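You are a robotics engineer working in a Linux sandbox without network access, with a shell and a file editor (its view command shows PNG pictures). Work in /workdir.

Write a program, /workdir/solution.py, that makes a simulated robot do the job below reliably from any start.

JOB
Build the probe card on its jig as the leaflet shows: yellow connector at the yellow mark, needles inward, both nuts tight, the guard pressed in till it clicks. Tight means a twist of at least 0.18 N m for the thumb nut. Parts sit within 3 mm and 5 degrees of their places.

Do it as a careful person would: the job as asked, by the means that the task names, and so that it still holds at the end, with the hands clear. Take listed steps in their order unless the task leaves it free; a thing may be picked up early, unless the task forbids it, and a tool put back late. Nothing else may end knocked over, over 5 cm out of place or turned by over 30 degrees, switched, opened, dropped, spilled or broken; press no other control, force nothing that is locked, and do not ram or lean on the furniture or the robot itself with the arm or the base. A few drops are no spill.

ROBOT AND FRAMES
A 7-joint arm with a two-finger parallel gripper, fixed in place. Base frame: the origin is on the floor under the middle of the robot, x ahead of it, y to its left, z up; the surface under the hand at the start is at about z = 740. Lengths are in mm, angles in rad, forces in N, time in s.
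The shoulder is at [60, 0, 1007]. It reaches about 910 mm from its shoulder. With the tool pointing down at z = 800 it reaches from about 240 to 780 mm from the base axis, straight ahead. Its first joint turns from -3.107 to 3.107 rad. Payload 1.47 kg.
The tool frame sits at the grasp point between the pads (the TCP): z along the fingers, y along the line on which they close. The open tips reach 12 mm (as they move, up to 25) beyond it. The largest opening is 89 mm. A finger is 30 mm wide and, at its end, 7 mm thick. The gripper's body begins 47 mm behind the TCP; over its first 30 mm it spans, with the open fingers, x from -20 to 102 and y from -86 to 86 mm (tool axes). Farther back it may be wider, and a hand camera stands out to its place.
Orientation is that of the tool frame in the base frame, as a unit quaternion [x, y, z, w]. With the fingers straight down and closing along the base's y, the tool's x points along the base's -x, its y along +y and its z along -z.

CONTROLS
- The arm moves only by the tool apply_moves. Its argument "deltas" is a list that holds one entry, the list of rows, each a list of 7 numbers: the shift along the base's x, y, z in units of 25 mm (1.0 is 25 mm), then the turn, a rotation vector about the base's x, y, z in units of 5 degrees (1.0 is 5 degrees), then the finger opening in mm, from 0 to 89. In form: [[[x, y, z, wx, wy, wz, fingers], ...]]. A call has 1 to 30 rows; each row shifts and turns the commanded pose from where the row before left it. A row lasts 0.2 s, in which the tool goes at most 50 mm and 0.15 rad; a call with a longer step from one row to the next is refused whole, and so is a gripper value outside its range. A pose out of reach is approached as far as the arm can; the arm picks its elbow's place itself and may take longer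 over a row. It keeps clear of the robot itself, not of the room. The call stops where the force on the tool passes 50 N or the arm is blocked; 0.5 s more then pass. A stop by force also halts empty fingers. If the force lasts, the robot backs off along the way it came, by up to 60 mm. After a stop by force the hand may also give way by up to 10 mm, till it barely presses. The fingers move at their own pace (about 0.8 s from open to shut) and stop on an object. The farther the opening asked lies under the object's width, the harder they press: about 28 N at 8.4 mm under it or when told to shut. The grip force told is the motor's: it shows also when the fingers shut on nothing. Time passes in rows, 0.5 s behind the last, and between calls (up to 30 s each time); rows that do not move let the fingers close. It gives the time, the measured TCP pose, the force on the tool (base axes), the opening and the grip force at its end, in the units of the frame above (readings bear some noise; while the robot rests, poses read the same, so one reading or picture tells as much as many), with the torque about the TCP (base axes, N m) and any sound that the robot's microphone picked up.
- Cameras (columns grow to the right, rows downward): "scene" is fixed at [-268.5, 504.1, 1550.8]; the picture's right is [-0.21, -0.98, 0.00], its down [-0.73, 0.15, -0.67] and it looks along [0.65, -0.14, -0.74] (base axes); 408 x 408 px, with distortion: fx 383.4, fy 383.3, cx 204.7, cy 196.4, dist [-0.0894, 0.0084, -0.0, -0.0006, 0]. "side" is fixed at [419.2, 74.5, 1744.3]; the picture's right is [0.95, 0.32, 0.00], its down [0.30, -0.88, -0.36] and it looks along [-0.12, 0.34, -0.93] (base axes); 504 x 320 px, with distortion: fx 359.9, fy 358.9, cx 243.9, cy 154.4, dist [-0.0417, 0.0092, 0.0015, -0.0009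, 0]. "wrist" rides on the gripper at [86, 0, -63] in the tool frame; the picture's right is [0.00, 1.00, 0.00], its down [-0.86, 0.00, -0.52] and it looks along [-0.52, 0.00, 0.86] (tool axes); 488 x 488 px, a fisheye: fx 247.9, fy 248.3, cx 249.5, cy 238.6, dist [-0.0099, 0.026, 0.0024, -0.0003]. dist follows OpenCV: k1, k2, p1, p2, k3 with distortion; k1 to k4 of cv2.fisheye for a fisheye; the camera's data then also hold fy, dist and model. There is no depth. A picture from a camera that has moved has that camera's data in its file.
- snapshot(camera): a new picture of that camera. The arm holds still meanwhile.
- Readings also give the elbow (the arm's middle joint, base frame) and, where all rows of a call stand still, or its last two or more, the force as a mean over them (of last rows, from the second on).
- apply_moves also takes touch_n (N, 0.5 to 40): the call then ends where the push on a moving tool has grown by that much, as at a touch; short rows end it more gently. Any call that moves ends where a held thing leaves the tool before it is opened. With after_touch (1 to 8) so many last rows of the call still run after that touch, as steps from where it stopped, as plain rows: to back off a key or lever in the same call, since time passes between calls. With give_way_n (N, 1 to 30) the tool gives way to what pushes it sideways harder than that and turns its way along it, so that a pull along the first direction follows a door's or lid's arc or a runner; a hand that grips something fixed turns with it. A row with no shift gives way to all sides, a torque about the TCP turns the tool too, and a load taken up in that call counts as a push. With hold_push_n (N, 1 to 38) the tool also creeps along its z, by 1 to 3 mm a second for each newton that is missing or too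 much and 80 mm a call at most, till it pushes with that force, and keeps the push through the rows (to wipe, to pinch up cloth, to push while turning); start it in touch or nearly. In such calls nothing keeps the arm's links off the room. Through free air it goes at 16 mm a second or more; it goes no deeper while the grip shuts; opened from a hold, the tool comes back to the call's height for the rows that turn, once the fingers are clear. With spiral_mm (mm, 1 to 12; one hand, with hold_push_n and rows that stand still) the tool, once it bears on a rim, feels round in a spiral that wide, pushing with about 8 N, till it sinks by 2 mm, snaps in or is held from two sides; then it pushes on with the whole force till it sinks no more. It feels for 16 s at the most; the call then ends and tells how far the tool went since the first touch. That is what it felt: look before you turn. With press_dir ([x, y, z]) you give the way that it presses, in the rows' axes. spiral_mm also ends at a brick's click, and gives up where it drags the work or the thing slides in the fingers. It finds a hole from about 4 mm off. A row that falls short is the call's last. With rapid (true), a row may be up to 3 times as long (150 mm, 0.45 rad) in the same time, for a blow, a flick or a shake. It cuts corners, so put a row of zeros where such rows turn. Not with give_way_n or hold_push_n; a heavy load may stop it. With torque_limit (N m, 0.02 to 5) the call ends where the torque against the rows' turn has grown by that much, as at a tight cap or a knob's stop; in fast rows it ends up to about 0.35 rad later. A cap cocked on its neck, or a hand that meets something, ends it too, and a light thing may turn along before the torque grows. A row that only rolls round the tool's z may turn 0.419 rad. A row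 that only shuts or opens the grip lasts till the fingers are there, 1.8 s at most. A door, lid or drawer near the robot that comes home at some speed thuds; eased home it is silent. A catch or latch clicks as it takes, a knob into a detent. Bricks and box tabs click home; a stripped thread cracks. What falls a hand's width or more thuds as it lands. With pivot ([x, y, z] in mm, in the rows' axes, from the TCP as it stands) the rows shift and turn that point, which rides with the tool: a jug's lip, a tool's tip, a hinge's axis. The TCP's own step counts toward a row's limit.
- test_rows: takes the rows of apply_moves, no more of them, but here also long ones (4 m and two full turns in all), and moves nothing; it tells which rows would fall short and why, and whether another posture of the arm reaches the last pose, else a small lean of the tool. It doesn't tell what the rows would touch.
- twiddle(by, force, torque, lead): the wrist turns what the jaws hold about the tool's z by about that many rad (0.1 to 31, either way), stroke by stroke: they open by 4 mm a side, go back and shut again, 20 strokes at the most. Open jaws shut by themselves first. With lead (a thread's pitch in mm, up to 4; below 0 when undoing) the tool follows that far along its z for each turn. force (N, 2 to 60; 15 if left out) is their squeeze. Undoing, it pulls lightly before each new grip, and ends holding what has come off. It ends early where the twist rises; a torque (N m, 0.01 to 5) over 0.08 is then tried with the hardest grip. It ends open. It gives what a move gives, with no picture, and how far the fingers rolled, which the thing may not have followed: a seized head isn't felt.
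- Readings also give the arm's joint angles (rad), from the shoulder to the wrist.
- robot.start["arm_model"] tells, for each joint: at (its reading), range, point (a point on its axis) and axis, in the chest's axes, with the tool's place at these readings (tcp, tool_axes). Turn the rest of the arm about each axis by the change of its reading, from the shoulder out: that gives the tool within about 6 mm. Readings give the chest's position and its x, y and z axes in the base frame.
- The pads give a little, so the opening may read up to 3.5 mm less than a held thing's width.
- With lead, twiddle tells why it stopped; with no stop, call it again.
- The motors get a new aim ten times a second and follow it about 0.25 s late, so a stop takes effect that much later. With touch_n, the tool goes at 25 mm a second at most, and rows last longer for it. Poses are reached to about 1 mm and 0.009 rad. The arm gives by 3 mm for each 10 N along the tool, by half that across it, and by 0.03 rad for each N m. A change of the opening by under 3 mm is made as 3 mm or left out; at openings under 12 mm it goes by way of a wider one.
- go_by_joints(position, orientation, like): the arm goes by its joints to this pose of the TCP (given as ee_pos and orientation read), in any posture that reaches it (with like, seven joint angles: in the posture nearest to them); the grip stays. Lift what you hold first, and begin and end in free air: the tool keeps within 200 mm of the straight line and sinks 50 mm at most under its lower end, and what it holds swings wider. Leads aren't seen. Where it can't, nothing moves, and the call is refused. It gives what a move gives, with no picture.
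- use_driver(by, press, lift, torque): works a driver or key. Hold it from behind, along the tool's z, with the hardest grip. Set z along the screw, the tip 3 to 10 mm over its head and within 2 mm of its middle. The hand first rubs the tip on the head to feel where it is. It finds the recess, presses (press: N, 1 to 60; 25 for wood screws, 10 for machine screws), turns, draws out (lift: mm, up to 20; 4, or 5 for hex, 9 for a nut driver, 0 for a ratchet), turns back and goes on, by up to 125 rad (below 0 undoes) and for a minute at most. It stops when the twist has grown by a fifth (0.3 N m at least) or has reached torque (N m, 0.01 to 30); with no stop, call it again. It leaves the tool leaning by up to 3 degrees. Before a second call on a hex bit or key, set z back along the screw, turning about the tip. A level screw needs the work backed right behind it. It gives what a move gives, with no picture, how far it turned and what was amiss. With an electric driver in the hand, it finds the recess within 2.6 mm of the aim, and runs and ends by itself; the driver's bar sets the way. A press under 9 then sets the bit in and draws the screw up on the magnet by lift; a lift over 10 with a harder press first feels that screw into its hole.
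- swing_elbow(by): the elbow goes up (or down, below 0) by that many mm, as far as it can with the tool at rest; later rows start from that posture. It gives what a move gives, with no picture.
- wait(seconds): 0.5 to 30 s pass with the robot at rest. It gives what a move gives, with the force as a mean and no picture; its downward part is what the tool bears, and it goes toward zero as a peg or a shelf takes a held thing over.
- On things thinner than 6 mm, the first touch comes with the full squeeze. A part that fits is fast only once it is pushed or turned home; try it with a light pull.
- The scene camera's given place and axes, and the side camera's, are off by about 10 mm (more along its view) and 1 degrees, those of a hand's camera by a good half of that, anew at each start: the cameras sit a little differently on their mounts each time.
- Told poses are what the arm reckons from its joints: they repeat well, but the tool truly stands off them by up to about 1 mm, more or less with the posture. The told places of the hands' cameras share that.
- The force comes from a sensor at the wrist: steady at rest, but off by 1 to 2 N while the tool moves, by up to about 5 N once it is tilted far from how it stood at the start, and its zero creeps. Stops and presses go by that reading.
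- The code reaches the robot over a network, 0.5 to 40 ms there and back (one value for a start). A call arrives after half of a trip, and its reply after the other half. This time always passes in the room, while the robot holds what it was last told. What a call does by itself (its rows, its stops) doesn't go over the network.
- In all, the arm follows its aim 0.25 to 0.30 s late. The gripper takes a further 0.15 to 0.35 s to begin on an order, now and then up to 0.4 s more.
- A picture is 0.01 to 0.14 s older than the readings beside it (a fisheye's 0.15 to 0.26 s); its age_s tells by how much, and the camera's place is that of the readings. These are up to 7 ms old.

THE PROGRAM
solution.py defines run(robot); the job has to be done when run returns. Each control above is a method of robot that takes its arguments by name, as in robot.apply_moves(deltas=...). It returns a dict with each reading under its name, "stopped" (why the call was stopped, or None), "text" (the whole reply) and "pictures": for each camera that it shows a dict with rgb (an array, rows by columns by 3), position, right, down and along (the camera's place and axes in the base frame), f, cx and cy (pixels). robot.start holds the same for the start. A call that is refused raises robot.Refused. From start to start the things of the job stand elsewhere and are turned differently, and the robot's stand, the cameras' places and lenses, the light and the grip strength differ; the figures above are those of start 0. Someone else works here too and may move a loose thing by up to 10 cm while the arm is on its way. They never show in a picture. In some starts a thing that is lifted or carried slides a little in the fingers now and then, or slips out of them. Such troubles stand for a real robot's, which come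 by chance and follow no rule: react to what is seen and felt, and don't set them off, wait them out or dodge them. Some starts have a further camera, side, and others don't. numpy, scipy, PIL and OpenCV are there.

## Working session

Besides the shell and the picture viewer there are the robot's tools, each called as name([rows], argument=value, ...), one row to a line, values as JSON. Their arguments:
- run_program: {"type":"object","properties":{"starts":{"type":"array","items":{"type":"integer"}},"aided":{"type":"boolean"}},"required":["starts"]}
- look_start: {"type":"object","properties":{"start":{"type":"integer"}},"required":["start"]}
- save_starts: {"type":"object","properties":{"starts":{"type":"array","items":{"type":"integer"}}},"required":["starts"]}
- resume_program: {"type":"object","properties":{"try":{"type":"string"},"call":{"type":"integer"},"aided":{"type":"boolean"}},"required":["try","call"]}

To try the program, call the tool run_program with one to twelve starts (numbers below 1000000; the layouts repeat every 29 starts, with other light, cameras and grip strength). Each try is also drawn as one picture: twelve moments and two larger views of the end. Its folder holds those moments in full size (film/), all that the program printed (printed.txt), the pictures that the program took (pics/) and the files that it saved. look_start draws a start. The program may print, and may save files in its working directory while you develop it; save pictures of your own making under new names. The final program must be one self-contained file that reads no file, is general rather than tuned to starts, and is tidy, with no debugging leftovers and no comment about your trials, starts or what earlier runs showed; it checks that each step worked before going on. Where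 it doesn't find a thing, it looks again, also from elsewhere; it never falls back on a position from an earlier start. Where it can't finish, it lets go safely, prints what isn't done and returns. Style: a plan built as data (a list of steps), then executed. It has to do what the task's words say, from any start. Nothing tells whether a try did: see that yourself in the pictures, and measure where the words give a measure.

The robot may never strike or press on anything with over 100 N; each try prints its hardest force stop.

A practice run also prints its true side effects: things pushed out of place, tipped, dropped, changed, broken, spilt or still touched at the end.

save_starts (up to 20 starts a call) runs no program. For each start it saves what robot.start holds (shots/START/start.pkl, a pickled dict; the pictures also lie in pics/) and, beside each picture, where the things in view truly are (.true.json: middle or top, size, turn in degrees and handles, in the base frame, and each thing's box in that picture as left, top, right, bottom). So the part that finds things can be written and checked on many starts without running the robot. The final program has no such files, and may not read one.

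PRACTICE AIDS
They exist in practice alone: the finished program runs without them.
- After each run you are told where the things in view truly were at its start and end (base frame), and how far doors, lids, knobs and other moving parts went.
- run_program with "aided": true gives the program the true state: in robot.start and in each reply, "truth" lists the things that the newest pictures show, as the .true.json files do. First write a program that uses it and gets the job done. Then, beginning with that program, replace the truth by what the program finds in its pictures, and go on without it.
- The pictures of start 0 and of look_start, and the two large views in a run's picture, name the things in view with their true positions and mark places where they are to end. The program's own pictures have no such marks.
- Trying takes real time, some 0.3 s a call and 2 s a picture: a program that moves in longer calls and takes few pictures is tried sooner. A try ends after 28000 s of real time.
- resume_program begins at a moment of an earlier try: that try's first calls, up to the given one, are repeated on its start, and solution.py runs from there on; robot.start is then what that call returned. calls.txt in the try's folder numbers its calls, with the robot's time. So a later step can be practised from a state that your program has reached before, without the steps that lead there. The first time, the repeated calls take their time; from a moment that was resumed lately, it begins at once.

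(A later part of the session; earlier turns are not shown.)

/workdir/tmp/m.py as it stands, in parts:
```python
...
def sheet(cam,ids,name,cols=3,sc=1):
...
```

```bash
cd /workdir; cat > tmp/m2.py <<'E'
import pickle,cv2,numpy as np,sys,json
from scipy.spatial.transform import Rotation as R
np.set_printoptions(precision=3,suppress=True,linewidth=200)
for i in range(40):
    s=pickle.load(open(f'shots/{i}/start.pkl','rb'))
    p=s['pictures']['wrist']; Rt=R.from_quat(s['orientation']).as_matrix()
    print(i,list(s['pictures']),Rt.T@(p['position']-s['ee_pos']),Rt.T@p['along'],Rt.T@p['right'],p['f'],p['fy'],p['cx'],p['cy'],p['dist'],p['rgb'].shape)
for i in range(40):
    t={}
    for c in ('scene','wrist','side'):
        try: T=json.load(open(f'shots/{i}/pics/000_{c}.true.json'))['things']
        except Exception: continue
        for x in T: t[(x['name'],tuple(x['centre']))]=x
    print(i,' | '.join(f"{k[0][:7]} {int(k[1][0])},{int(k[1][1])},{int(x['yaw'])}" for k,x in sorted(t.items()) if k[0] in('probe board','clamp ring','needle guard','thumb nut')), {tuple(x['size']) for x in t.values()} if i<3 else '', {x['foot_top_z'][0] for x in t.values()})
E
python3 tmp/m2.py
```

```text
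0 ['scene', 'wrist', 'side'] [ 86.132  -0.638 -63.625] [-0.518  0.001  0.855] [ 0.     1.    -0.001] 247.9 248.3 249.5 238.6 [-0.01   0.026  0.002 -0.   ] (488, 488, 3)
1 ['scene', 'wrist', 'side'] [ 86.901  -0.226 -63.5  ] [-0.517 -0.     0.856] [-0.001  1.    -0.   ] 247.9 248.3 249.5 238.6 [-0.01   0.026  0.002 -0.   ] (488, 488, 3)
2 ['scene', 'wrist', 'side'] [ 85.9    -0.527 -63.499] [-0.518  0.     0.855] [-0.001  1.    -0.001] 247.9 248.3 249.5 238.6 [-0.01   0.026  0.002 -0.   ] (488, 488, 3)
3 ['scene', 'wrist', 'side'] [ 86.374  -0.2   -63.574] [-0.516 -0.001  0.857] [-0.001  1.     0.001] 247.9 248.3 249.5 238.6 [-0.01   0.026  0.002 -0.   ] (488, 488, 3)
4 ['scene', 'wrist', 'side'] [ 86.602   0.827 -63.7  ] [-0.517  0.001  0.856] [ 0.     1.    -0.001] 247.9 248.3 249.5 238.6 [-0.01   0.026  0.002 -0.   ] (488, 488, 3)
5 ['scene', 'wrist', 'side'] [ 84.1  -0.5 -60.8] [-0.516 -0.     0.857] [0.001 1.    0.001] 247.9 248.3 249.5 238.6 [-0.01   0.026  0.002 -0.   ] (488, 488, 3)
6 ['scene', 'wrist', 'side'] [ 86.5  -0.9 -63.8] [-0.516 -0.001  0.857] [-0.001  1.     0.001] 247.9 248.3 249.5 238.6 [-0.01   0.026  0.002 -0.   ] (488, 488, 3)
7 ['scene', 'wrist', 'side'] [ 86.673   0.3   -63.673] [-0.517 -0.001  0.856] [-0.     1.     0.001] 247.9 248.3 249.5 238.6 [-0.01   0.026  0.002 -0.   ] (488, 488, 3)
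8 ['scene', 'wrist', 'side'] [ 86.7  -0.2 -63.6] [-0.518  0.001  0.856] [-0.001  1.    -0.001] 247.9 248.3 249.5 238.6 [-0.01   0.026  0.002 -0.   ] (488, 488, 3)
9 ['scene', 'wrist', 'side'] [ 86.273  -0.8   -63.773] [-0.516 -0.002  0.856] [-0.001  1.     0.002] 247.9 248.3 249.5 238.6 [-0.01   0.026  0.002 -0.   ] (488, 488, 3)
10 ['scene', 'wrist', 'side'] [ 85.974   0.628 -63.572] [-0.516  0.001  0.857] [ 0.001  1.    -0.001] 247.9 248.3 249.5 238.6 [-0.01   0.026  0.002 -0.   ] (488, 488, 3)
11 ['scene', 'wrist', 'side'] [ 85.925   1.072 -63.428] [-0.518 -0.001  0.856] [-0.002  1.    -0.   ] 247.9 248.3 249.5 238.6 [-0.01   0.026  0.002 -0.   ] (488, 488, 3)
12 ['scene', 'wrist', 'side'] [ 85.9   0.1 -63.4] [-0.518  0.002  0.855] [ 0.001  1.    -0.002] 247.9 248.3 249.5 238.6 [-0.01   0.026  0.002 -0.   ] (488, 488, 3)
13 ['scene', 'wrist', 'side'] [ 86.6   0.7 -63.7] [-0.518  0.001  0.855] [ 0.001  1.    -0.   ] 247.9 248.3 249.5 238.6 [-0.01   0.026  0.002 -0.   ] (488, 488, 3)
14 ['scene', 'wrist', 'side'] [ 85.4    -0.129 -63.6  ] [-0.518  0.     0.856] [-0.  1. -0.] 247.9 248.3 249.5 238.6 [-0.01   0.026  0.002 -0.   ] (488, 488, 3)
15 ['scene', 'wrist', 'side'] [ 85.7     0.227 -63.5  ] [-0.516 -0.001  0.856] [0.001 1.    0.002] 247.9 248.3 249.5 238.6 [-0.01   0.026  0.002 -0.   ] (488, 488, 3)
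16 ['scene', 'wrist', 'side'] [ 86.2   0.7 -63.6] [-0.516  0.     0.857] [0.001 1.    0.001] 247.9 248.3 249.5 238.6 [-0.01   0.026  0.002 -0.   ] (488, 488, 3)
17 ['scene', 'wrist', 'side'] [ 85.9  -0.5 -63.5] [-0.518 -0.     0.855] [0. 1. 0.] 247.9 248.3 249.5 238.6 [-0.01   0.026  0.002 -0.   ] (488, 488, 3)
18 ['scene', 'wrist', 'side'] [ 86.573  -0.7   -63.673] [-0.516  0.     0.857] [-0.  1. -0.] 247.9 248.3 249.5 238.6 [-0.01   0.026  0.002 -0.   ] (488, 488, 3)
19 ['scene', 'wrist', 'side'] [ 85.498   0.871 -63.4  ] [-0.518 -0.002  0.855] [-0.002  1.     0.001] 247.9 248.3 249.5 238.6 [-0.01   0.026  0.002 -0.   ] (488, 488, 3)
20 ['scene', 'wrist', 'side'] [ 85.627  -0.6   -63.429] [-0.517 -0.001  0.856] [-0.001  1.     0.001] 247.9 248.3 249.5 238.6 [-0.01   0.026  0.002 -0.   ] (488, 488, 3)
21 ['scene', 'wrist', 'side'] [ 86.6     0.454 -63.399] [-0.518  0.001  0.855] [ 0.001  1.    -0.001] 247.9 248.3 249.5 238.6 [-0.01   0.026  0.002 -0.   ] (488, 488, 3)
22 ['scene', 'wrist', 'side'] [ 86.6   0.  -63.7] [-0.517 -0.     0.856] [-0.001  1.    -0.   ] 247.9 248.3 249.5 238.6 [-0.01   0.026  0.002 -0.   ] (488, 488, 3)
23 ['scene', 'wrist', 'side'] [ 86.2   0.7 -63.4] [-0.517  0.002  0.856] [ 0.     1.    -0.002] 247.9 248.3 249.5 238.6 [-0.01   0.026  0.002 -0.   ] (488, 488, 3)
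24 ['scene', 'wrist', 'side'] [ 86.7   0.1 -63.7] [-0.517  0.001  0.856] [ 0.     1.    -0.001] 247.9 248.3 249.5 238.6 [-0.01   0.026  0.002 -0.   ] (488, 488, 3)
25 ['scene', 'wrist', 'side'] [ 87.1     0.272 -63.901] [-0.516 -0.001  0.857] [-0.001  1.     0.   ] 247.9 248.3 249.5 238.6 [-0.01   0.026  0.002 -0.   ] (488, 488, 3)
26 ['scene', 'wrist', 'side'] [ 86.23   -0.683 -63.526] [-0.518  0.     0.855] [-0.001  1.    -0.001] 247.9 248.3 249.5 238.6 [-0.01   0.026  0.002 -0.   ] (488, 488, 3)
27 ['scene', 'wrist', 'side'] [ 86.199   0.672 -63.4  ] [-0.517 -0.003  0.856] [-0.002  1.     0.002] 247.9 248.3 249.5 238.6 [-0.01   0.026  0.002 -0.   ] (488, 488, 3)
28 ['scene', 'wrist', 'side'] [ 86.328   0.3   -63.428] [-0.517 -0.001  0.856] [-0.001  1.     0.   ] 247.9 248.3 249.5 238.6 [-0.01   0.026  0.002 -0.   ] (488, 488, 3)
29 ['scene', 'wrist', 'side'] [ 86.527  -0.373 -63.528] [-0.517  0.001  0.856] [ 0.     1.    -0.001] 247.9 248.3 249.5 238.6 [-0.01   0.026  0.002 -0.   ] (488, 488, 3)
30 ['scene', 'wrist', 'side'] [ 86.327  -0.9   -63.527] [-0.518  0.001  0.855] [ 0.     1.    -0.001] 247.9 248.3 249.5 238.6 [-0.01   0.026  0.002 -0.   ] (488, 488, 3)
31 ['scene', 'wrist', 'side'] [ 86.073   0.9   -63.672] [-0.517  0.     0.856] [-0.     1.    -0.001] 247.9 248.3 249.5 238.6 [-0.01   0.026  0.002 -0.   ] (488, 488, 3)
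32 ['scene', 'wrist', 'side'] [ 85.2   0.6 -63.5] [-0.517  0.001  0.856] [-0.     1.    -0.001] 247.9 248.3 249.5 238.6 [-0.01   0.026  0.002 -0.   ] (488, 488, 3)
33 ['scene', 'wrist', 'side'] [ 86.6   0.9 -64. ] [-0.517 -0.001  0.856] [-0.001  1.     0.001] 247.9 248.3 249.5 238.6 [-0.01   0.026  0.002 -0.   ] (488, 488, 3)
34 ['scene', 'wrist', 'side'] [ 85.974  -0.8   -63.874] [-0.516 -0.002  0.857] [0.    1.    0.003] 247.9 248.3 249.5 238.6 [-0.01   0.026  0.002 -0.   ] (488, 488, 3)
35 ['scene', 'wrist', 'side'] [ 85.627   0.117 -63.53 ] [-0.518  0.     0.855] [-0.001  1.    -0.001] 247.9 248.3 249.5 238.6 [-0.01   0.026  0.002 -0.   ] (488, 488, 3)
36 ['scene', 'wrist', 'side'] [ 86.374  -0.827 -63.873] [-0.516  0.001  0.856] [-0.002  1.    -0.002] 247.9 248.3 249.5 238.6 [-0.01   0.026  0.002 -0.   ] (488, 488, 3)
37 ['scene', 'wrist', 'side'] [ 85.4     0.098 -63.7  ] [-0.518 -0.     0.856] [-0.002  1.    -0.001] 247.9 248.3 249.5 238.6 [-0.01   0.026  0.002 -0.   ] (488, 488, 3)
38 ['scene', 'wrist', 'side'] [ 85.8  -0.7 -63.8] [-0.518 -0.     0.856] [0.001 1.    0.001] 247.9 248.3 249.5 238.6 [-0.01   0.026  0.002 -0.   ] (488, 488, 3)
39 ['scene', 'wrist', 'side'] [ 85.799   0.472 -63.5  ] [-0.518 -0.001  0.855] [-0.001  1.     0.001] 247.9 248.3 249.5 238.6 [-0.01   0.026  0.002 -0.   ] (488, 488, 3)
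0 clamp r 603,313,-169 | needle  290,359,116 | probe b 244,630,54 | thumb n 239,436,79 | thumb n 326,275,169 {(182.0, 104.0, 9.0), (74.0, 74.0, 26.0), (53.0, 10.0, 18.0), (26.0, 26.0, 15.0), (184.0, 146.0, 21.0)} {740.0}
1 clamp r 694,247,93 | needle  465,232,-135 | probe b 426,583,39 | thumb n 324,314,86 | thumb n 370,247,-113 {(38.0, 38.0, 37.0), (182.0, 104.0, 9.0), (74.0, 74.0, 26.0), (53.0, 10.0, 18.0), (26.0, 26.0, 15.0), (184.0, 146.0, 21.0)} {740.0}
2 clamp r 681,291,45 | needle  358,380,-122 | probe b 352,620,54 | thumb n 439,290,-171 | thumb n 641,370,-155 {(182.0, 104.0, 9.0), (74.0, 74.0, 26.0), (53.0, 10.0, 18.0), (26.0, 26.0, 15.0), (184.0, 146.0, 21.0)} {740.0}
3 clamp r 713,299,164 | needle  412,275,-131 | probe b 370,593,41 | thumb n 346,320,-140 | thumb n 556,278,81  {740.0}
4 clamp r 668,260,42 | needle  353,331,133 | probe b 386,579,-58 | thumb n 348,230,-96 | thumb n 472,190,-158  {740.0}
5 clamp r 655,329,-46 | needle  268,333,-54 | probe b 312,623,-49 | thumb n 253,478,-121 | thumb n 391,311,-19  {740.0}
6 clamp r 627,311,149 | needle  371,321,-175 | probe b 348,667,59 | thumb n 239,516,-49 | thumb n 248,293,-54  {740.0}
7 clamp r 700,212,26 | needle  417,197,-57 | probe b 378,545,-161 | thumb n 337,331,136 | thumb n 560,150,-118  {740.0}
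8 clamp r 685,399,-133 | needle  364,365,-72 | probe b 372,639,39 | thumb n 444,427,26 | thumb n 503,321,-148  {740.0}
9 clamp r 605,350,168 | needle  341,437,-14 | probe b 342,692,-58 | thumb n 284,564,73 | thumb n 447,391,173  {740.0}
10 clamp r 645,320,47 | needle  369,339,-134 | probe b 380,708,44 | thumb n 403,571,-177 | thumb n 505,306,-110  {740.0}
11 clamp r 643,247,71 | needle  368,184,100 | probe b 363,542,-135 | thumb n 310,260,-110 | thumb n 447,257,55  {740.0}
12 clamp r 605,405,43 | needle  241,400,-78 | probe b 206,690,46 | thumb n 298,310,96 | thumb n 334,639,145  {740.0}
13 clamp r 579,309,-70 | needle  330,448,-139 | probe b 302,688,-172 | thumb n 275,399,-26 | thumb n 346,340,64  {740.0}
14 clamp r 655,398,-163 | needle  424,316,-50 | probe b 368,681,74 | thumb n 324,412,77 | thumb n 554,268,20  {740.0}
15 clamp r 688,390,-17 | needle  424,358,-51 | probe b 368,647,45 | thumb n 349,449,-87 | thumb n 521,326,-143  {740.0}
16 clamp r 658,371,38 | needle  416,370,-49 | probe b 379,704,141 | thumb n 347,526,-7 | thumb n 426,256,40  {740.0}
17 clamp r 652,345,-84 | needle  342,404,-50 | probe b 289,725,-129 | thumb n 175,562,17 | thumb n 436,334,78  {740.0}
18 clamp r 662,283,-33 | needle  373,305,95 | probe b 315,570,71 | thumb n 310,253,39 | thumb n 462,188,104  {740.0}
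19 clamp r 733,199,77 | needle  474,248,-45 | probe b 421,505,-46 | thumb n 391,268,53 | thumb n 540,212,80  {740.0}
20 clamp r 656,243,33 | needle  346,257,-52 | probe b 344,565,23 | thumb n 336,366,120 | thumb n 441,262,53  {740.0}
21 clamp r 629,318,-134 | needle  223,273,135 | probe b 183,618,48 | thumb n 242,392,-21 | thumb n 314,299,-127  {740.0}
22 clamp r 791,330,-60 | needle  479,293,-48 | probe b 419,615,136 | thumb n 452,391,-118 | thumb n 514,196,-93  {740.0}
23 clamp r 605,354,165 | needle  379,406,-55 | probe b 329,723,-80 | thumb n 279,451,98 | thumb n 425,327,-88  {740.0}
24 clamp r 656,397,-129 | needle  408,413,-43 | probe b 368,661,141 | thumb n 312,503,-90 | thumb n 437,316,29  {740.0}
25 clamp r 607,342,44 | needle  268,343,-34 | probe b 291,657,45 | thumb n 237,510,19 | thumb n 352,310,124  {740.0}
26 clamp r 689,175,82 | needle  443,215,-50 | probe b 434,483,-140 | thumb n 350,238,52 | thumb n 397,153,156  {740.0}
27 clamp r 638,343,-49 | needle  378,331,-127 | probe b 381,738,-148 | thumb n 308,384,-17 | thumb n 424,262,135  {740.0}
28 clamp r 581,64,2 | needle  324,268,-6 | probe b 536,529,0 | thumb n 403,294,-141 | thumb n 486,152,-54  {740.0}
29 clamp r 603,313,-169 | needle  290,359,116 | probe b 244,630,54 | thumb n 239,436,79 | thumb n 326,275,169  {740.0}
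30 clamp r 694,247,93 | needle  465,232,-135 | probe b 426,583,39 | thumb n 324,314,86 | thumb n 370,247,-113  {740.0}
31 clamp r 681,291,45 | needle  358,380,-122 | probe b 352,620,54 | thumb n 439,290,-171 | thumb n 641,370,-155  {740.0}
32 clamp r 713,299,164 | needle  412,275,-131 | probe b 370,593,41 | thumb n 346,320,-140 | thumb n 556,278,81  {740.0}
33 clamp r 668,260,42 | needle  353,331,133 | probe b 386,579,-58 | thumb n 348,230,-96 | thumb n 472,190,-158  {740.0}
34 clamp r 655,329,-46 | needle  268,333,-54 | probe b 312,623,-49 | thumb n 253,478,-121 | thumb n 391,311,-19  {740.0}
35 clamp r 627,311,149 | needle  371,321,-175 | probe b 348,667,59 | thumb n 239,516,-49 | thumb n 248,293,-54  {740.0}
36 clamp r 700,212,26 | needle  417,197,-57 | probe b 378,545,-161 | thumb n 337,331,136 | thumb n 560,150,-118  {740.0}
37 clamp r 685,399,-133 | needle  364,365,-72 | probe b 372,639,39 | thumb n 444,427,26 | thumb n 503,321,-148  {740.0}
38 clamp r 605,350,168 | needle  341,437,-14 | probe b 342,692,-58 | thumb n 284,564,73 | thumb n 447,391,173  {740.0}
39 clamp r 645,320,47 | needle  369,339,-134 | probe b 380,708,44 | thumb n 403,571,-177 | thumb n 505,306,-110  {740.0}
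```

```bash
cd /workdir; cat > lib.py <<'E'
import numpy as np, cv2, pickle, json
from scipy.spatial.transform import Rotation as Rot
np.set_printoptions(precision=2,suppress=True,linewidth=200)
def axes(p): return np.column_stack([p['right'],p['down'],p['along']]).astype(float)
def project(p,P):
    P=np.asarray(P,float); c=(P-np.asarray(p['position']))@axes(p); d=p['dist']
    if p['model']=='fisheye':
        r=np.hypot(c[...,0],c[...,1])+1e-9; th=np.arctan2(r,c[...,2]); t2=th*th
        s=th*(1+t2*(d[0]+t2*(d[1]+t2*(d[2]+t2*d[3]))))/r
        x,y=c[...,0]*s,c[...,1]*s
    else:
        a,b=c[...,0]/c[...,2],c[...,1]/c[...,2]; r2=a*a+b*b; k=1+r2*(d[0]+r2*(d[1]+r2*d[4]))
        x=a*k+2*d[2]*a*b+d[3]*(r2+2*a*a); y=b*k+d[2]*(r2+2*b*b)+2*d[3]*a*b
    return np.stack([p['f']*x+p['cx'],p['fy']*y+p['cy']],-1)
def ray(p,uv):
    uv=np.asarray(uv,float).reshape(-1,1,2); K=np.array([[p['f'],0,p['cx']],[0,p['fy'],p['cy']],[0,0,1]])
    n=(cv2.fisheye.undistortPoints(uv,K,np.array(p['dist'],float)) if p['model']=='fisheye' else cv2.undistortPoints(uv,K,np.array(p['dist'],float))).reshape(-1,2)
    v=np.c_[n,np.ones(len(n))]@axes(p).T
    return v/np.linalg.norm(v,axis=1,keepdims=True)
def onplane(p,uv,z):
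    v=ray(p,uv); o=np.asarray(p['position'],float)
    return o+v*((z-o[2])/v[:,2:3])
def tri(obs):
    A=np.zeros((3,3));b=np.zeros(3)
    for p,uv in obs:
        v=ray(p,uv)[0]; M=np.eye(3)-np.outer(v,v); A+=M; b+=M@p['position']
    return np.linalg.solve(A,b)
def load(path):
    p=json.load(open(path+'.json')); p['rgb']=cv2.imread(path+'.png')[:,:,::-1].copy(); return p
def ortho(p,c,z,half,res,yaw=0):
    n=int(2*half/res); g=(np.arange(n)-(n-1)/2)*res; U,V=np.meshgrid(g,-g)
    cs,sn=np.cos(yaw),np.sin(yaw)
    P=np.stack([c[0]+cs*U-sn*V,c[1]+sn*U+cs*V,np.full_like(U,z)],-1)
    uv=project(p,P).astype(np.float32)
    return cv2.remap(p['rgb'],uv[...,0],uv[...,1],cv2.INTER_CUBIC)
def save(name,rgb): cv2.imwrite(name,np.ascontiguousarray(rgb[:,:,::-1]))
E
python3 - <<'E'
from lib import *
s=pickle.load(open('shots/0/start.pkl','rb'))['pictures']
print(onplane(s['wrist'],[[423,208],[362,213],[447,141],[398,267],[472,212]],752))
print(tri([(s['scene'],[104,68]),(s['side'],[461,92])]))
print(tri([(s['scene'],[153,148]),(s['side'],[404,179])]))
print(tri([(s['scene'],[66,236]),(s['side'],[292,104])]))
print(onplane(s['scene'],[[153,148],[66,236]],740))
save('tmp/a.png',np.hstack([ortho(s[c],(400,480),745,400,1.2) for c in ('scene','side')]))
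E
```

```text
[[401.63 455.75 752.  ]
 [417.05 334.39 752.  ]
 [281.02 472.23 752.  ]
 [526.96 444.86 752.  ]
 [400.95 594.28 752.  ]]
[ 731.98  599.28 1040.26]
[751.55 498.73 713.85]
[391.21 717.84 701.13]
[[683.11 472.44 740.  ]
 [382.45 739.08 740.  ]]
```

View /workdir/tmp/a.png

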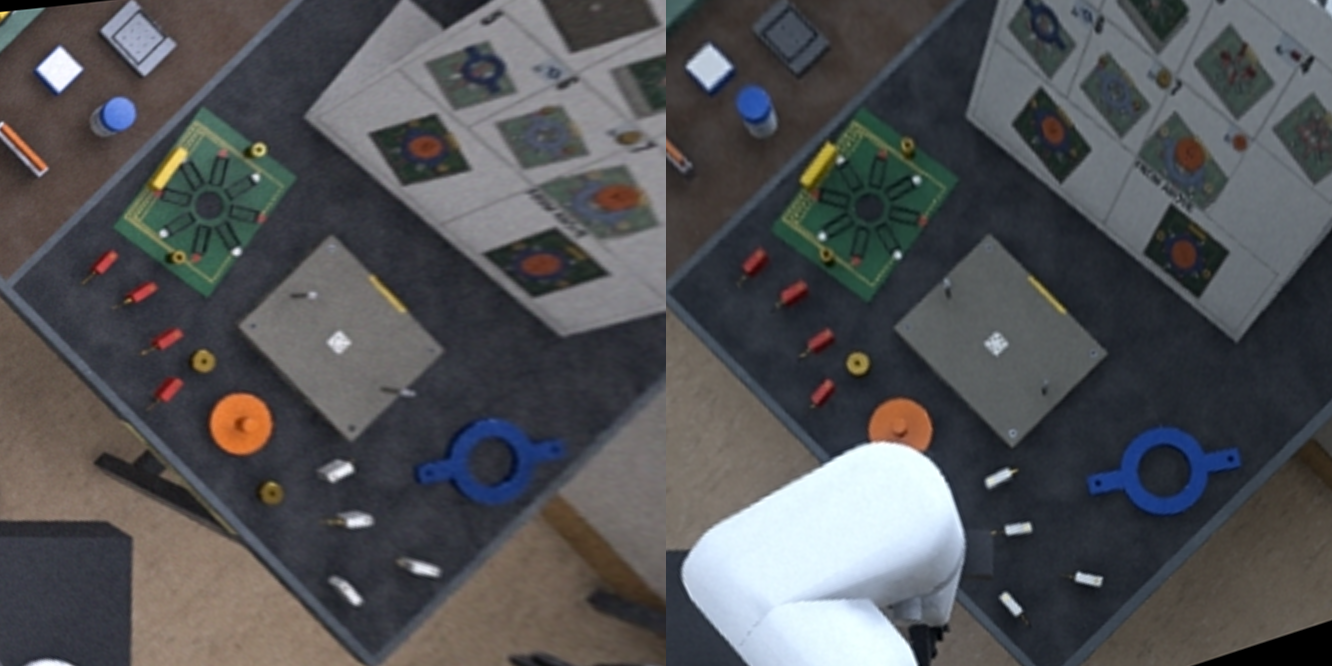

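```bash
cd /workdir; cat > mv.py <<'E'
import numpy as np, cv2, pickle
from scipy.spatial.transform import Rotation as Rot
np.set_printoptions(precision=2,suppress=True,linewidth=200)
def down(yaw,pitch=0):
    return Rot.from_euler('z',yaw,degrees=True)*Rot.from_euler('y',-pitch,degrees=True)*Rot.from_quat([0,1,0,0])
class Arm:
    def __init__(s,robot):
        s.r=robot; s.last=robot.start; s.w=89 if robot.start['finger_force']<5 else 0
    @property
    def p(s): return np.array(s.last['ee_pos'],float)
    @property
    def R(s): return Rot.from_quat(s.last['orientation'])
    def go(s,p=None,R=None,w=None,step=40,rest=0,**kw):
        p=s.p if p is None else np.array(p,float); R=s.R if R is None else R
        if w is not None: s.w=w
        d=p-s.p; rv=(R*s.R.inv()).as_rotvec()
        n=int(max(1,np.ceil(np.linalg.norm(d)/step),np.ceil(np.linalg.norm(rv)/0.14)))
        rows=[list(d/n/25)+list(np.degrees(rv)/n/5)+[s.w]]*n+[[0]*6+[s.w]]*rest
        for i in range(0,len(rows),30):
            s.last=s.r.apply_moves(deltas=[[[float(x) for x in r] for r in rows[i:i+30]]],**kw)
            if s.last['stopped']: print('STOP',s.last['stopped']); break
        print('go',p,'->',s.p,'rot err',np.degrees((R*s.R.inv()).as_rotvec()),'w',s.last['width'],'F',s.last['force'],'q',s.last['joint angles'])
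        return s.last
    def snap(s,c='wrist'):
        r=s.r.snapshot(camera=c); return r['pictures'][c]
E
cat mv.py > solution.py; cat >> solution.py <<'E'
def run(robot):
    a=Arm(robot)
    n=np.array([np.cos(np.radians(49)),np.sin(np.radians(49)),0]); t=np.array([-n[1],n[0],0])
    J=np.array([405,468,0.]); B=np.array([523,607,0.]); Z=np.array([0,0,1.])
    r=a.go(J+Z*980,down(49)); print(r['text']); print(r.keys(), list(r['pictures']))
    r=robot.snapshot(camera='wrist'); print(r['text']); print(r.keys())
    a.go(J+Z*950,down(49,30)); a.snap()
    for z,off in ((980,-10),(900,-45),(830,-75)):
        for u in (130,0,-130) if z!=900 else (-130,0,130):
            a.go(B+n*off+t*u+Z*z,down(49,30),rest=1); a.snap()
    a.go(J+Z*900,down(49),rest=1); a.snap()
    a.go(J+Z*820,down(49),rest=1); a.snap()
    a.go(J+Z*900,down(49))
    for P,y in (((244,630),54),((186,457),35),((290,359),35),((326,275),35),((419,240),35),((603,313),35)):
        a.go([P[0],P[1],860],down(y),rest=1); a.snap()
        a.go([P[0],P[1],795],down(y),rest=1); a.snap()
        a.go([P[0],P[1],860],down(y))
E
```

```text
(no output)
```

run_program(starts=[0], aided=true)

```text
start 0: the program ran to its end; ended at 49 s after 57 calls; force stops 0; side effects: none; picture: runs/004_start0/film.png
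truly, at the start (base frame, mm): probe board middle [244.0, 630.0, 751.0], turned 54.0 degrees; red probe middle [186.0, 457.0, 749.0], turned 35.0 degrees; white probe middle [416.0, 307.0, 749.0], turned -152.0 degrees; red probe middle [191.0, 393.0, 749.0], turned 49.0 degrees; white probe middle [430.0, 145.0, 749.0], turned 131.0 degrees; red probe middle [154.0, 513.0, 749.0], turned 33.0 degrees; white probe middle [419.0, 240.0, 749.0], turned 8.0 degrees; red probe middle [110.0, 547.0, 749.0], turned 48.0 degrees; white probe middle [502.0, 185.0, 749.0], turned -11.0 degrees; clamp ring middle [603.0, 313.0, 744.0], turned -169.0 degrees; thumb nut middle [239.0, 436.0, 747.0], turned 79.0 degrees; thumb nut middle [326.0, 275.0, 747.0], turned 169.0 degrees; needle guard middle [290.0, 359.0, 753.0], turned 116.0 degrees
truly, at the end (base frame, mm): probe board middle [244.0, 630.0, 751.0], turned 54.0 degrees; red probe middle [186.0, 457.0, 749.0], turned 35.0 degrees; white probe middle [416.0, 307.0, 749.0], turned -152.0 degrees; red probe middle [191.0, 393.0, 749.0], turned 49.0 degrees; white probe middle [430.0, 145.0, 749.0], turned 131.0 degrees; red probe middle [154.0, 513.0, 749.0], turned 33.0 degrees; white probe middle [419.0, 240.0, 749.0], turned 8.0 degrees; red probe middle [110.0, 547.0, 749.0], turned 48.0 degrees; white probe middle [502.0, 185.0, 749.0], turned -11.0 degrees; clamp ring middle [603.0, 313.0, 744.0], turned -169.0 degrees; thumb nut middle [239.0, 436.0, 747.0], turned 79.0 degrees; thumb nut middle [326.0, 275.0, 747.0], turned 169.0 degrees; needle guard middle [290.0, 359.0, 753.0], turned 116.0 degrees; probe card leaflet middle [588.0, 676.0, 873.0], turned -39.0 degrees
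   0.31 -0.26] w 88.8 F [0.3, 0.0, 0.1] q [0.869, 0.948, 0.646, 1.297, -0.59, 1.089, -2.503]
go [244. 630. 860.] -> [244.2 630.1 860.1] rot err [-0.31 -0.16  0.25] w 88.8 F [0.4, -0.1, -0.1] q [0.853, 0.862, 0.688, 1.257, -0.539, 1.199, -2.525]
go [186. 457. 860.] -> [186.2 456.3 859.9] rot err [ 0.33  0.1  -0.17] w 88.8 F [0.1, 0.1, 0.0] q [0.459, 0.241, 0.869, 2.171, -0.255, 0.834, -2.267]
go [186. 457. 795.] -> [186.  458.1 795.4] rot err [-0.11 -0.03 -0.17] w 88.8 F [0.2, 0.0, 0.1] q [0.546, 0.403, 0.763, 2.203, -0.438, 0.688, -2.14]
go [186. 457. 860.] -> [185.6 456.4 860. ] rot err [-0.14  0.07 -0.17] w 88.8 F [0.1, 0.0, 0.0] q [0.438, 0.241, 0.89, 2.18, -0.253, 0.822, -2.267]
go [290. 359. 860.] -> [291.  358.6 860.5] rot err [-0.22 -0.07  0.45] w 88.8 F [0.2, 0.1, -0.2] q [0.166, 0.021, 0.833, 2.358, -0.016, 0.77, -2.737]
go [290. 359. 795.] -> [289.4 359.3 794.6] rot err [ 0.32 -0.26 -0.17] w 88.8 F [0.4, 0.3, 0.0] q [0.272, 0.225, 0.716, 2.393, -0.26, 0.6, -2.562]
go [290. 359. 860.] -> [289.2 359.5 860.1] rot err [ 0.04  0.25 -0.02] w 88.8 F [0.5, 0.0, -0.1] q [0.209, 0.017, 0.794, 2.361, -0.023, 0.764, -2.731]
go [326. 275. 860.] -> [327.  274.7 859.9] rot err [-0.03  0.11 -0.17] w 88.8 F [0.0, 0.1, 0.1] q [0.145, -0.154, 0.656, 2.512, 0.134, 0.756, -3.058]
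go [326. 275. 795.] -> [325.6 275.6 795. ] rot err [0.11 0.03 0.45] w 88.8 F [0.2, -0.1, 0.1] q [0.127, 0.059, 0.668, 2.56, -0.075, 0.536, -2.885]
go [326. 275. 860.] -> [326.  274.6 860.2] rot err [-0.03  0.11 -0.06] w 88.8 F [0.2, 0.1, -0.2] q [0.141, -0.159, 0.661, 2.513, 0.14, 0.756, -3.06]
go [419. 240. 860.] -> [418.9 239.5 859.6] rot err [-0.01 -0.36 -0.02] w 88.8 F [-0.2, 0.0, 0.0] q [2.267, -0.48, -1.623, 2.302, -0.614, 0.918, -2.709]
go [419. 240. 795.] -> [418.9 240.5 795. ] rot err [-0.14  0.07 -0.06] w 88.8 F [0.2, -0.1, 0.0] q [2.498, -0.546, -1.911, 2.334, -0.777, 0.771, -2.608]
go [419. 240. 860.] -> [419.8 240.7 859.9] rot err [ 0.07  0.14 -0.17] w 88.8 F [0.2, -0.4, -0.1] q [2.269, -0.466, -1.627, 2.302, -0.607, 0.908, -2.714]
go [603. 313. 860.] -> [602.5 312.4 859.5] rot err [ 0.07 -0.22 -0.02] w 88.8 F [0.2, -0.1, 0.1] q [2.946, -0.99, -2.011, 1.407, -0.897, 1.311, -2.768]
go [603. 313. 795.] -> [602.8 313.7 795.7] rot err [-0.07 -0.14 -0.02] w 88.8 F [0.2, 0.1, 0.0] q [2.941, -1.112, -2.019, 1.44, -1.023, 1.239, -2.716]
go [603. 313. 860.] -> [602.  313.  859.3] rot err [-0.03  0.11 -0.02] w 88.8 F [-0.2, 0.4, -0.3] q [2.92, -1.035, -1.941, 1.41, -0.967, 1.342, -2.738]
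```

```bash
cd /workdir; ls runs/004_start0 runs/004_start0/pics | head -100; head -c 7000 runs/004_start0/printed.txt; head -20 runs/004_start0/calls.txt
```

```text
runs/004_start0:
calls.txt
film
film.png
pics
printed.txt
solution.py

runs/004_start0/pics:
000_scene.json
000_scene.png
000_side.json
000_side.png
000_wrist.json
000_wrist.png
002_wrist.json
002_wrist.png
004_wrist.json
004_wrist.png
007_wrist.json
007_wrist.png
009_wrist.json
009_wrist.png
011_wrist.json
011_wrist.png
014_wrist.json
014_wrist.png
016_wrist.json
016_wrist.png
018_wrist.json
018_wrist.png
020_wrist.json
020_wrist.png
023_wrist.json
023_wrist.png
025_wrist.json
025_wrist.png
027_wrist.json
027_wrist.png
030_wrist.json
030_wrist.png
033_wrist.json
033_wrist.png
035_wrist.json
035_wrist.png
039_wrist.json
039_wrist.png
041_wrist.json
041_wrist.png
045_wrist.json
045_wrist.png
047_wrist.json
047_wrist.png
050_wrist.json
050_wrist.png
052_wrist.json
052_wrist.png
056_wrist.json
056_wrist.png
058_wrist.json
058_wrist.png
062_wrist.json
062_wrist.png
064_wrist.json
064_wrist.png
go [405. 468. 980.] -> [404.8 467.1 981.2] rot err [-0.05  0.1   0.23] w 88.8 F [0.2, 0.0, -0.2] q [0.935, 0.368, -0.002, 1.522, 0.0, 1.25, -3.058]
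time: 3.0
ee_pos: [404.8, 467.1, 981.2]
orientation: [-0.413, 0.911, 0.0, 0.001]
force: [0.2, 0.0, -0.2]
ft_torque: [0.01, 0.03, 0.0]
width: 88.8
finger_force: 0.0
joint angles: [0.935, 0.368, -0.002, 1.522, 0.0, 1.25, -3.058]
elbow: [151.9, 124.1, 1260.9]
joints allow a turn about the tool's z of: [6.283, 0.0]
chest position: [0.1, -0.0, 1007.0]
chest axes: [[1.0, 0.0, 0.0], [0.0, 1.0, 0.0], [0.0, 0.0, 1.0]]
dict_keys(['stopped', 'text', 'time', 'ee_pos', 'orientation', 'force', 'ft_torque', 'width', 'finger_force', 'joint angles', 'elbow', "joints allow a turn about the tool's z of", 'chest position', 'chest axes', 'truth', 'pictures']) []
taken
dict_keys(['stopped', 'text', 'taken', 'truth', 'pictures'])
go [405. 468. 950.] -> [404.9 468.3 950. ] rot err [-0.01  0.21 -0.16] w 88.8 F [0.2, 0.2, 1.2] q [0.949, 0.108, -0.012, 2.18, -0.126, 0.333, -2.955]
go [418.33 684.74 980.  ] -> [418.4 684.9 978.8] rot err [ 0.17  0.01 -0.01] w 88.8 F [0.4, -0.1, 0.1] q [1.112, 0.747, 0.009, 1.129, -0.195, 0.77, -2.775]
go [516.44 599.45 980.  ] -> [516.9 599.2 979.7] rot err [-0.08  0.02 -0.05] w 88.8 F [0.3, -0.1, 0.2] q [0.871, 0.644, 0.079, 1.306, -0.129, 0.674, -2.998]
go [614.55 514.17 980.  ] -> [614.3 514.5 980.6] rot err [-0.04 -0.33 -0.12] w 88.8 F [0.2, 0.0, 0.2] q [0.384, 0.721, 0.524, 1.265, -0.389, 0.726, -3.067]
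go [591.59 487.75 900.  ] -> [591.3 487.7 899.4] rot err [0.25 0.29 0.17] w 88.8 F [0.5, -0.1, 0.5] q [0.272, 0.7, 0.565, 1.569, -0.553, 0.482, -2.932]
go [493.48 573.04 900.  ] -> [493.1 573.2 900.9] rot err [ 0.07 -0.18  0.2 ] w 88.8 F [0.4, 0.1, 0.2] q [0.52, 0.668, 0.499, 1.574, -0.641, 0.503, -2.655]
go [395.37 658.33 900.  ] -> [395.  658.3 899.6] rot err [-0.46 -0.   -0.07] w 88.8 F [0.4, -0.2, 0.2] q [0.787, 0.731, 0.443, 1.445, -0.728, 0.59, -2.421]
go [375.68 635.68 830.  ] -> [376.1 635.2 829. ] rot err [-0.09 -0.23 -0.11] w 88.8 F [0.6, -0.1, -0.1] q [0.822, 0.744, 0.351, 1.604, -0.85, 0.422, -2.258]
go [473.8 550.4 830. ] -> [473.7 550.3 830.5] rot err [ 0.15  0.4  -0.1 ] w 88.8 F [0.5, 0.0, 0.3] q [0.564, 0.684, 0.382, 1.735, -0.789, 0.305, -2.494]
go [571.91 465.11 830.  ] -> [572.1 465.9 830.6] rot err [ 0.07 -0.03 -0.04] w 88.8 F [0.3, -0.2, 0.3] q [0.248, 0.735, 0.518, 1.723, -0.705, 0.302, -2.805]
go [405. 468. 900.] -> [404.8 467.5 900. ] rot err [ 0.06  0.15 -0.03] w 88.8 F [0.2, 0.3, -0.2] q [0.328, 0.548, 0.752, 1.653, -0.414, 1.103, -2.8]
go [405. 468. 820.] -> [405.8 468.3 819.5] rot err [ 0.06  0.15 -0.03] w 88.8 F [0.1, 0.1, 0.1] q [0.386, 0.653, 0.66, 1.721, -0.483, 0.935, -2.756]
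go [405. 468. 900.] -> [405.  467.6 900.4] rot err [-0.07 -0.41  0.07] w 88.8 F [0.5, 0.3, 0.3] q [0.34, 0.545, 0.733, 1.648, -0.391, 1.105, -2.813]
go [244. 630. 860.] -> [243.7 630.5 860. ] rot err [ 0.1  -0.2   0.25] w 88.8 F [0.2, 0.0, 0.1] q [0.862, 0.871, 0.684, 1.239, -0.539, 1.215, -2.527]
go [244. 630. 795.] -> [244.  630.  794.7] rot err [ 0.1   0.31 -0.26] w 88.8 F [0.3, 0.0, 0.1] q [0.869, 0.948, 0.646, 1.297, -0.59, 1.089, -2.503]
go [244. 630. 860.] -> [244.2 630.1 860.1] rot err [-0.31 -0.16  0.25] w 88.8 F [0.4, -0.1, -0.1] q [0.853, 0.862, 0.688, 1.257, -0.539, 1.199, -2.525]
go [186. 457. 860.] -> [186.2 456.3 859.9] rot err [ 0.33  0.1  -0.17] w 88.8 F [0.1, 0.1, 0.0] q [0.459, 0.241, 0.869, 2.171, -0.255, 0.834, -2.267]
go [186. 457. 795.] -> [186.  458.1 795.4] rot err [-0.11 -0.03 -0.17] w 88.8 F [0.2, 0.0, 0.1] q [0.546, 0.403, 0.763, 2.203, -0.438, 0.688, -2.14]
go [186. 457. 860.] -> [185.6 456.4 860. ] rot err [-0.14  0.07 -0.17] w 88.8 F [0.1, 0.0, 0.0] q [0.438, 0.241, 0.89, 2.18, -0.253, 0.822, -2.267]
go [290. 359. 860.] -> [291.  358.6 860.5] rot err [-0.22 -0.07  0.45] w 88.8 F [0.2, 0.1, -0.2] q [0.166, 0.021, 0.833, 2.358, -0.016, 0.77, -2.737]
go [290. 359. 795.] -> [289.4 359.3 794.6] rot err [ 0.32 -0.26 -0.17] w 88.8 F [0.4, 0.3, 0.0] q [0.272, 0.225, 0.716, 2.393, -0.26, 0.6, -2.562]
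go [290. 359. 860.] -> [289.2 359.5 860.1] rot err [ 0.04  0.25 -0.02] w 88.8 F [0.5, 0.0, -0.1] q [0.209, 0.017, 0.794, 2.361, -0.023, 0.764, -2.731]
go [326. 275. 860.] -> [327.  274.7 859.9] rot err [-0.03  0.11 -0.17] w 88.8 F [0.0, 0.1, 0.1] q [0.145, -0.154, 0.656, 2.512, 0.134, 0.756, -3.058]
go [326. 275. 795.] -> [325.6 275.6 795. ] rot err [0.11 0.03 0.45] w 88.8 F [0.2, -0.1, 0.1] q [0.127, 0.059, 0.668, 2.56, -0.075, 0.536, -2.885]
go [326. 275. 860.] -> [326.  274.6 860.2] rot err [-0.03  0.11 -0.06] w 88.8 F [0.2, 0.1, -0.2] q [0.141, -0.159, 0.661, 2.513, 0.14, 0.756, -3.06]
go [419. 240. 860.] -> [418.9 239.5 859.6] rot err [-0.01 -0.36 -0.02] w 88.8 F [-0.2, 0.0, 0.0] q [2.267, -0.48, -1.623, 2.302, -0.614, 0.918, -2.709]
go [419. 240. 795.] -> [418.9 240.5 795. ] rot err [-0.14  0.07 -0.06] w 88.8 F [0.2, -0.1, 0.0] q [2.498, -0.546, -1.911, 2.334, -0.777, 0.771, -2.608]
go [419. 240. 860.] -> [419.8 240.7 859.9] rot err [ 0.07  0.14 -0.17] w 88.8 F [0.2, -0.4, -0.1] q [2.269, -0.466, -1.627, 2.302, -0.607, 0.908, -2.714]
go [603. 313. 860.] -> [602.5 312.4 859.5] rot err [ 0.07 -0.22 -0.02] w 88.8 F [0.2, -0.1, 0.1] q [2.946, -0.99, -2.011, 1.407, -0.897, 1.311, -2.768]
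go [603. 313. 795.] -> [602.8 313.7 795.7] rot err [-0.07 -0.14 -0.02] w 88.8 F [0.2, 0.1, 0.0] q [2.941, -1.112, -2.019, 1.44, -1.023, 1.239, -2.716]
go [603. 313. 860.] -> [602.  313.  859.3] rot err [-0.03  0.11 -0.02] w 88.8 F [-0.2, 0.4, -0.3] q [2.92, -1.035, -1.941, 1.41, -0.967, 1.342, -2.738]
1 3.0 s apply_moves
2 3.0 s snapshot
3 4.3 s apply_moves
4 4.3 s snapshot
5 6.3 s apply_moves
6 6.3 s snapshot
7 8.7 s apply_moves
8 8.7 s snapshot
9 10.4 s apply_moves
10 10.4 s snapshot
11 11.8 s apply_moves
12 11.8 s snapshot
13 13.5 s apply_moves
14 13.5 s snapshot
15 15.2 s apply_moves
16 15.2 s snapshot
17 16.4 s apply_moves
18 16.4 s snapshot
19 17.9 s apply_moves
20 17.9 s snapshot
```

```bash
cd /workdir; cat > sheet.py <<'E'
import sys,cv2,numpy as np,glob,os
# usage: sheet.py out cols scale rot files...
out,cols,sc,rot=sys.argv[1],int(sys.argv[2]),float(sys.argv[3]),int(sys.argv[4]); ims=[]
for f in sys.argv[5:]:
    im=cv2.imread(f)
    if rot: im=im[::-1,::-1]
    im=cv2.resize(im,None,fx=sc,fy=sc,interpolation=cv2.INTER_CUBIC if sc>1 else cv2.INTER_AREA)
    cv2.putText(im,os.path.basename(f)[:-4],(4,16),0,0.5,(0,255,255),1); ims.append(im)
h=max(i.shape[0] for i in ims); w=max(i.shape[1] for i in ims)
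ims=[np.pad(i,((0,h-i.shape[0]),(0,w-i.shape[1]),(0,0))) for i in ims]
while len(ims)%cols: ims.append(ims[0]*0)
cv2.imwrite(out,np.vstack([np.hstack(ims[i:i+cols]) for i in range(0,len(ims),cols)]))
E
P=runs/004_start0/pics; python3 sheet.py tmp/a.png 2 1.6 1 $P/004_wrist.png $P/007_wrist.png $P/009_wrist.png $P/011_wrist.png;  python3 sheet.py tmp/b.png 2 1.6 1 $P/014_wrist.png $P/016_wrist.png $P/018_wrist.png $P/023_wrist.png
```

```text
(no output)
```

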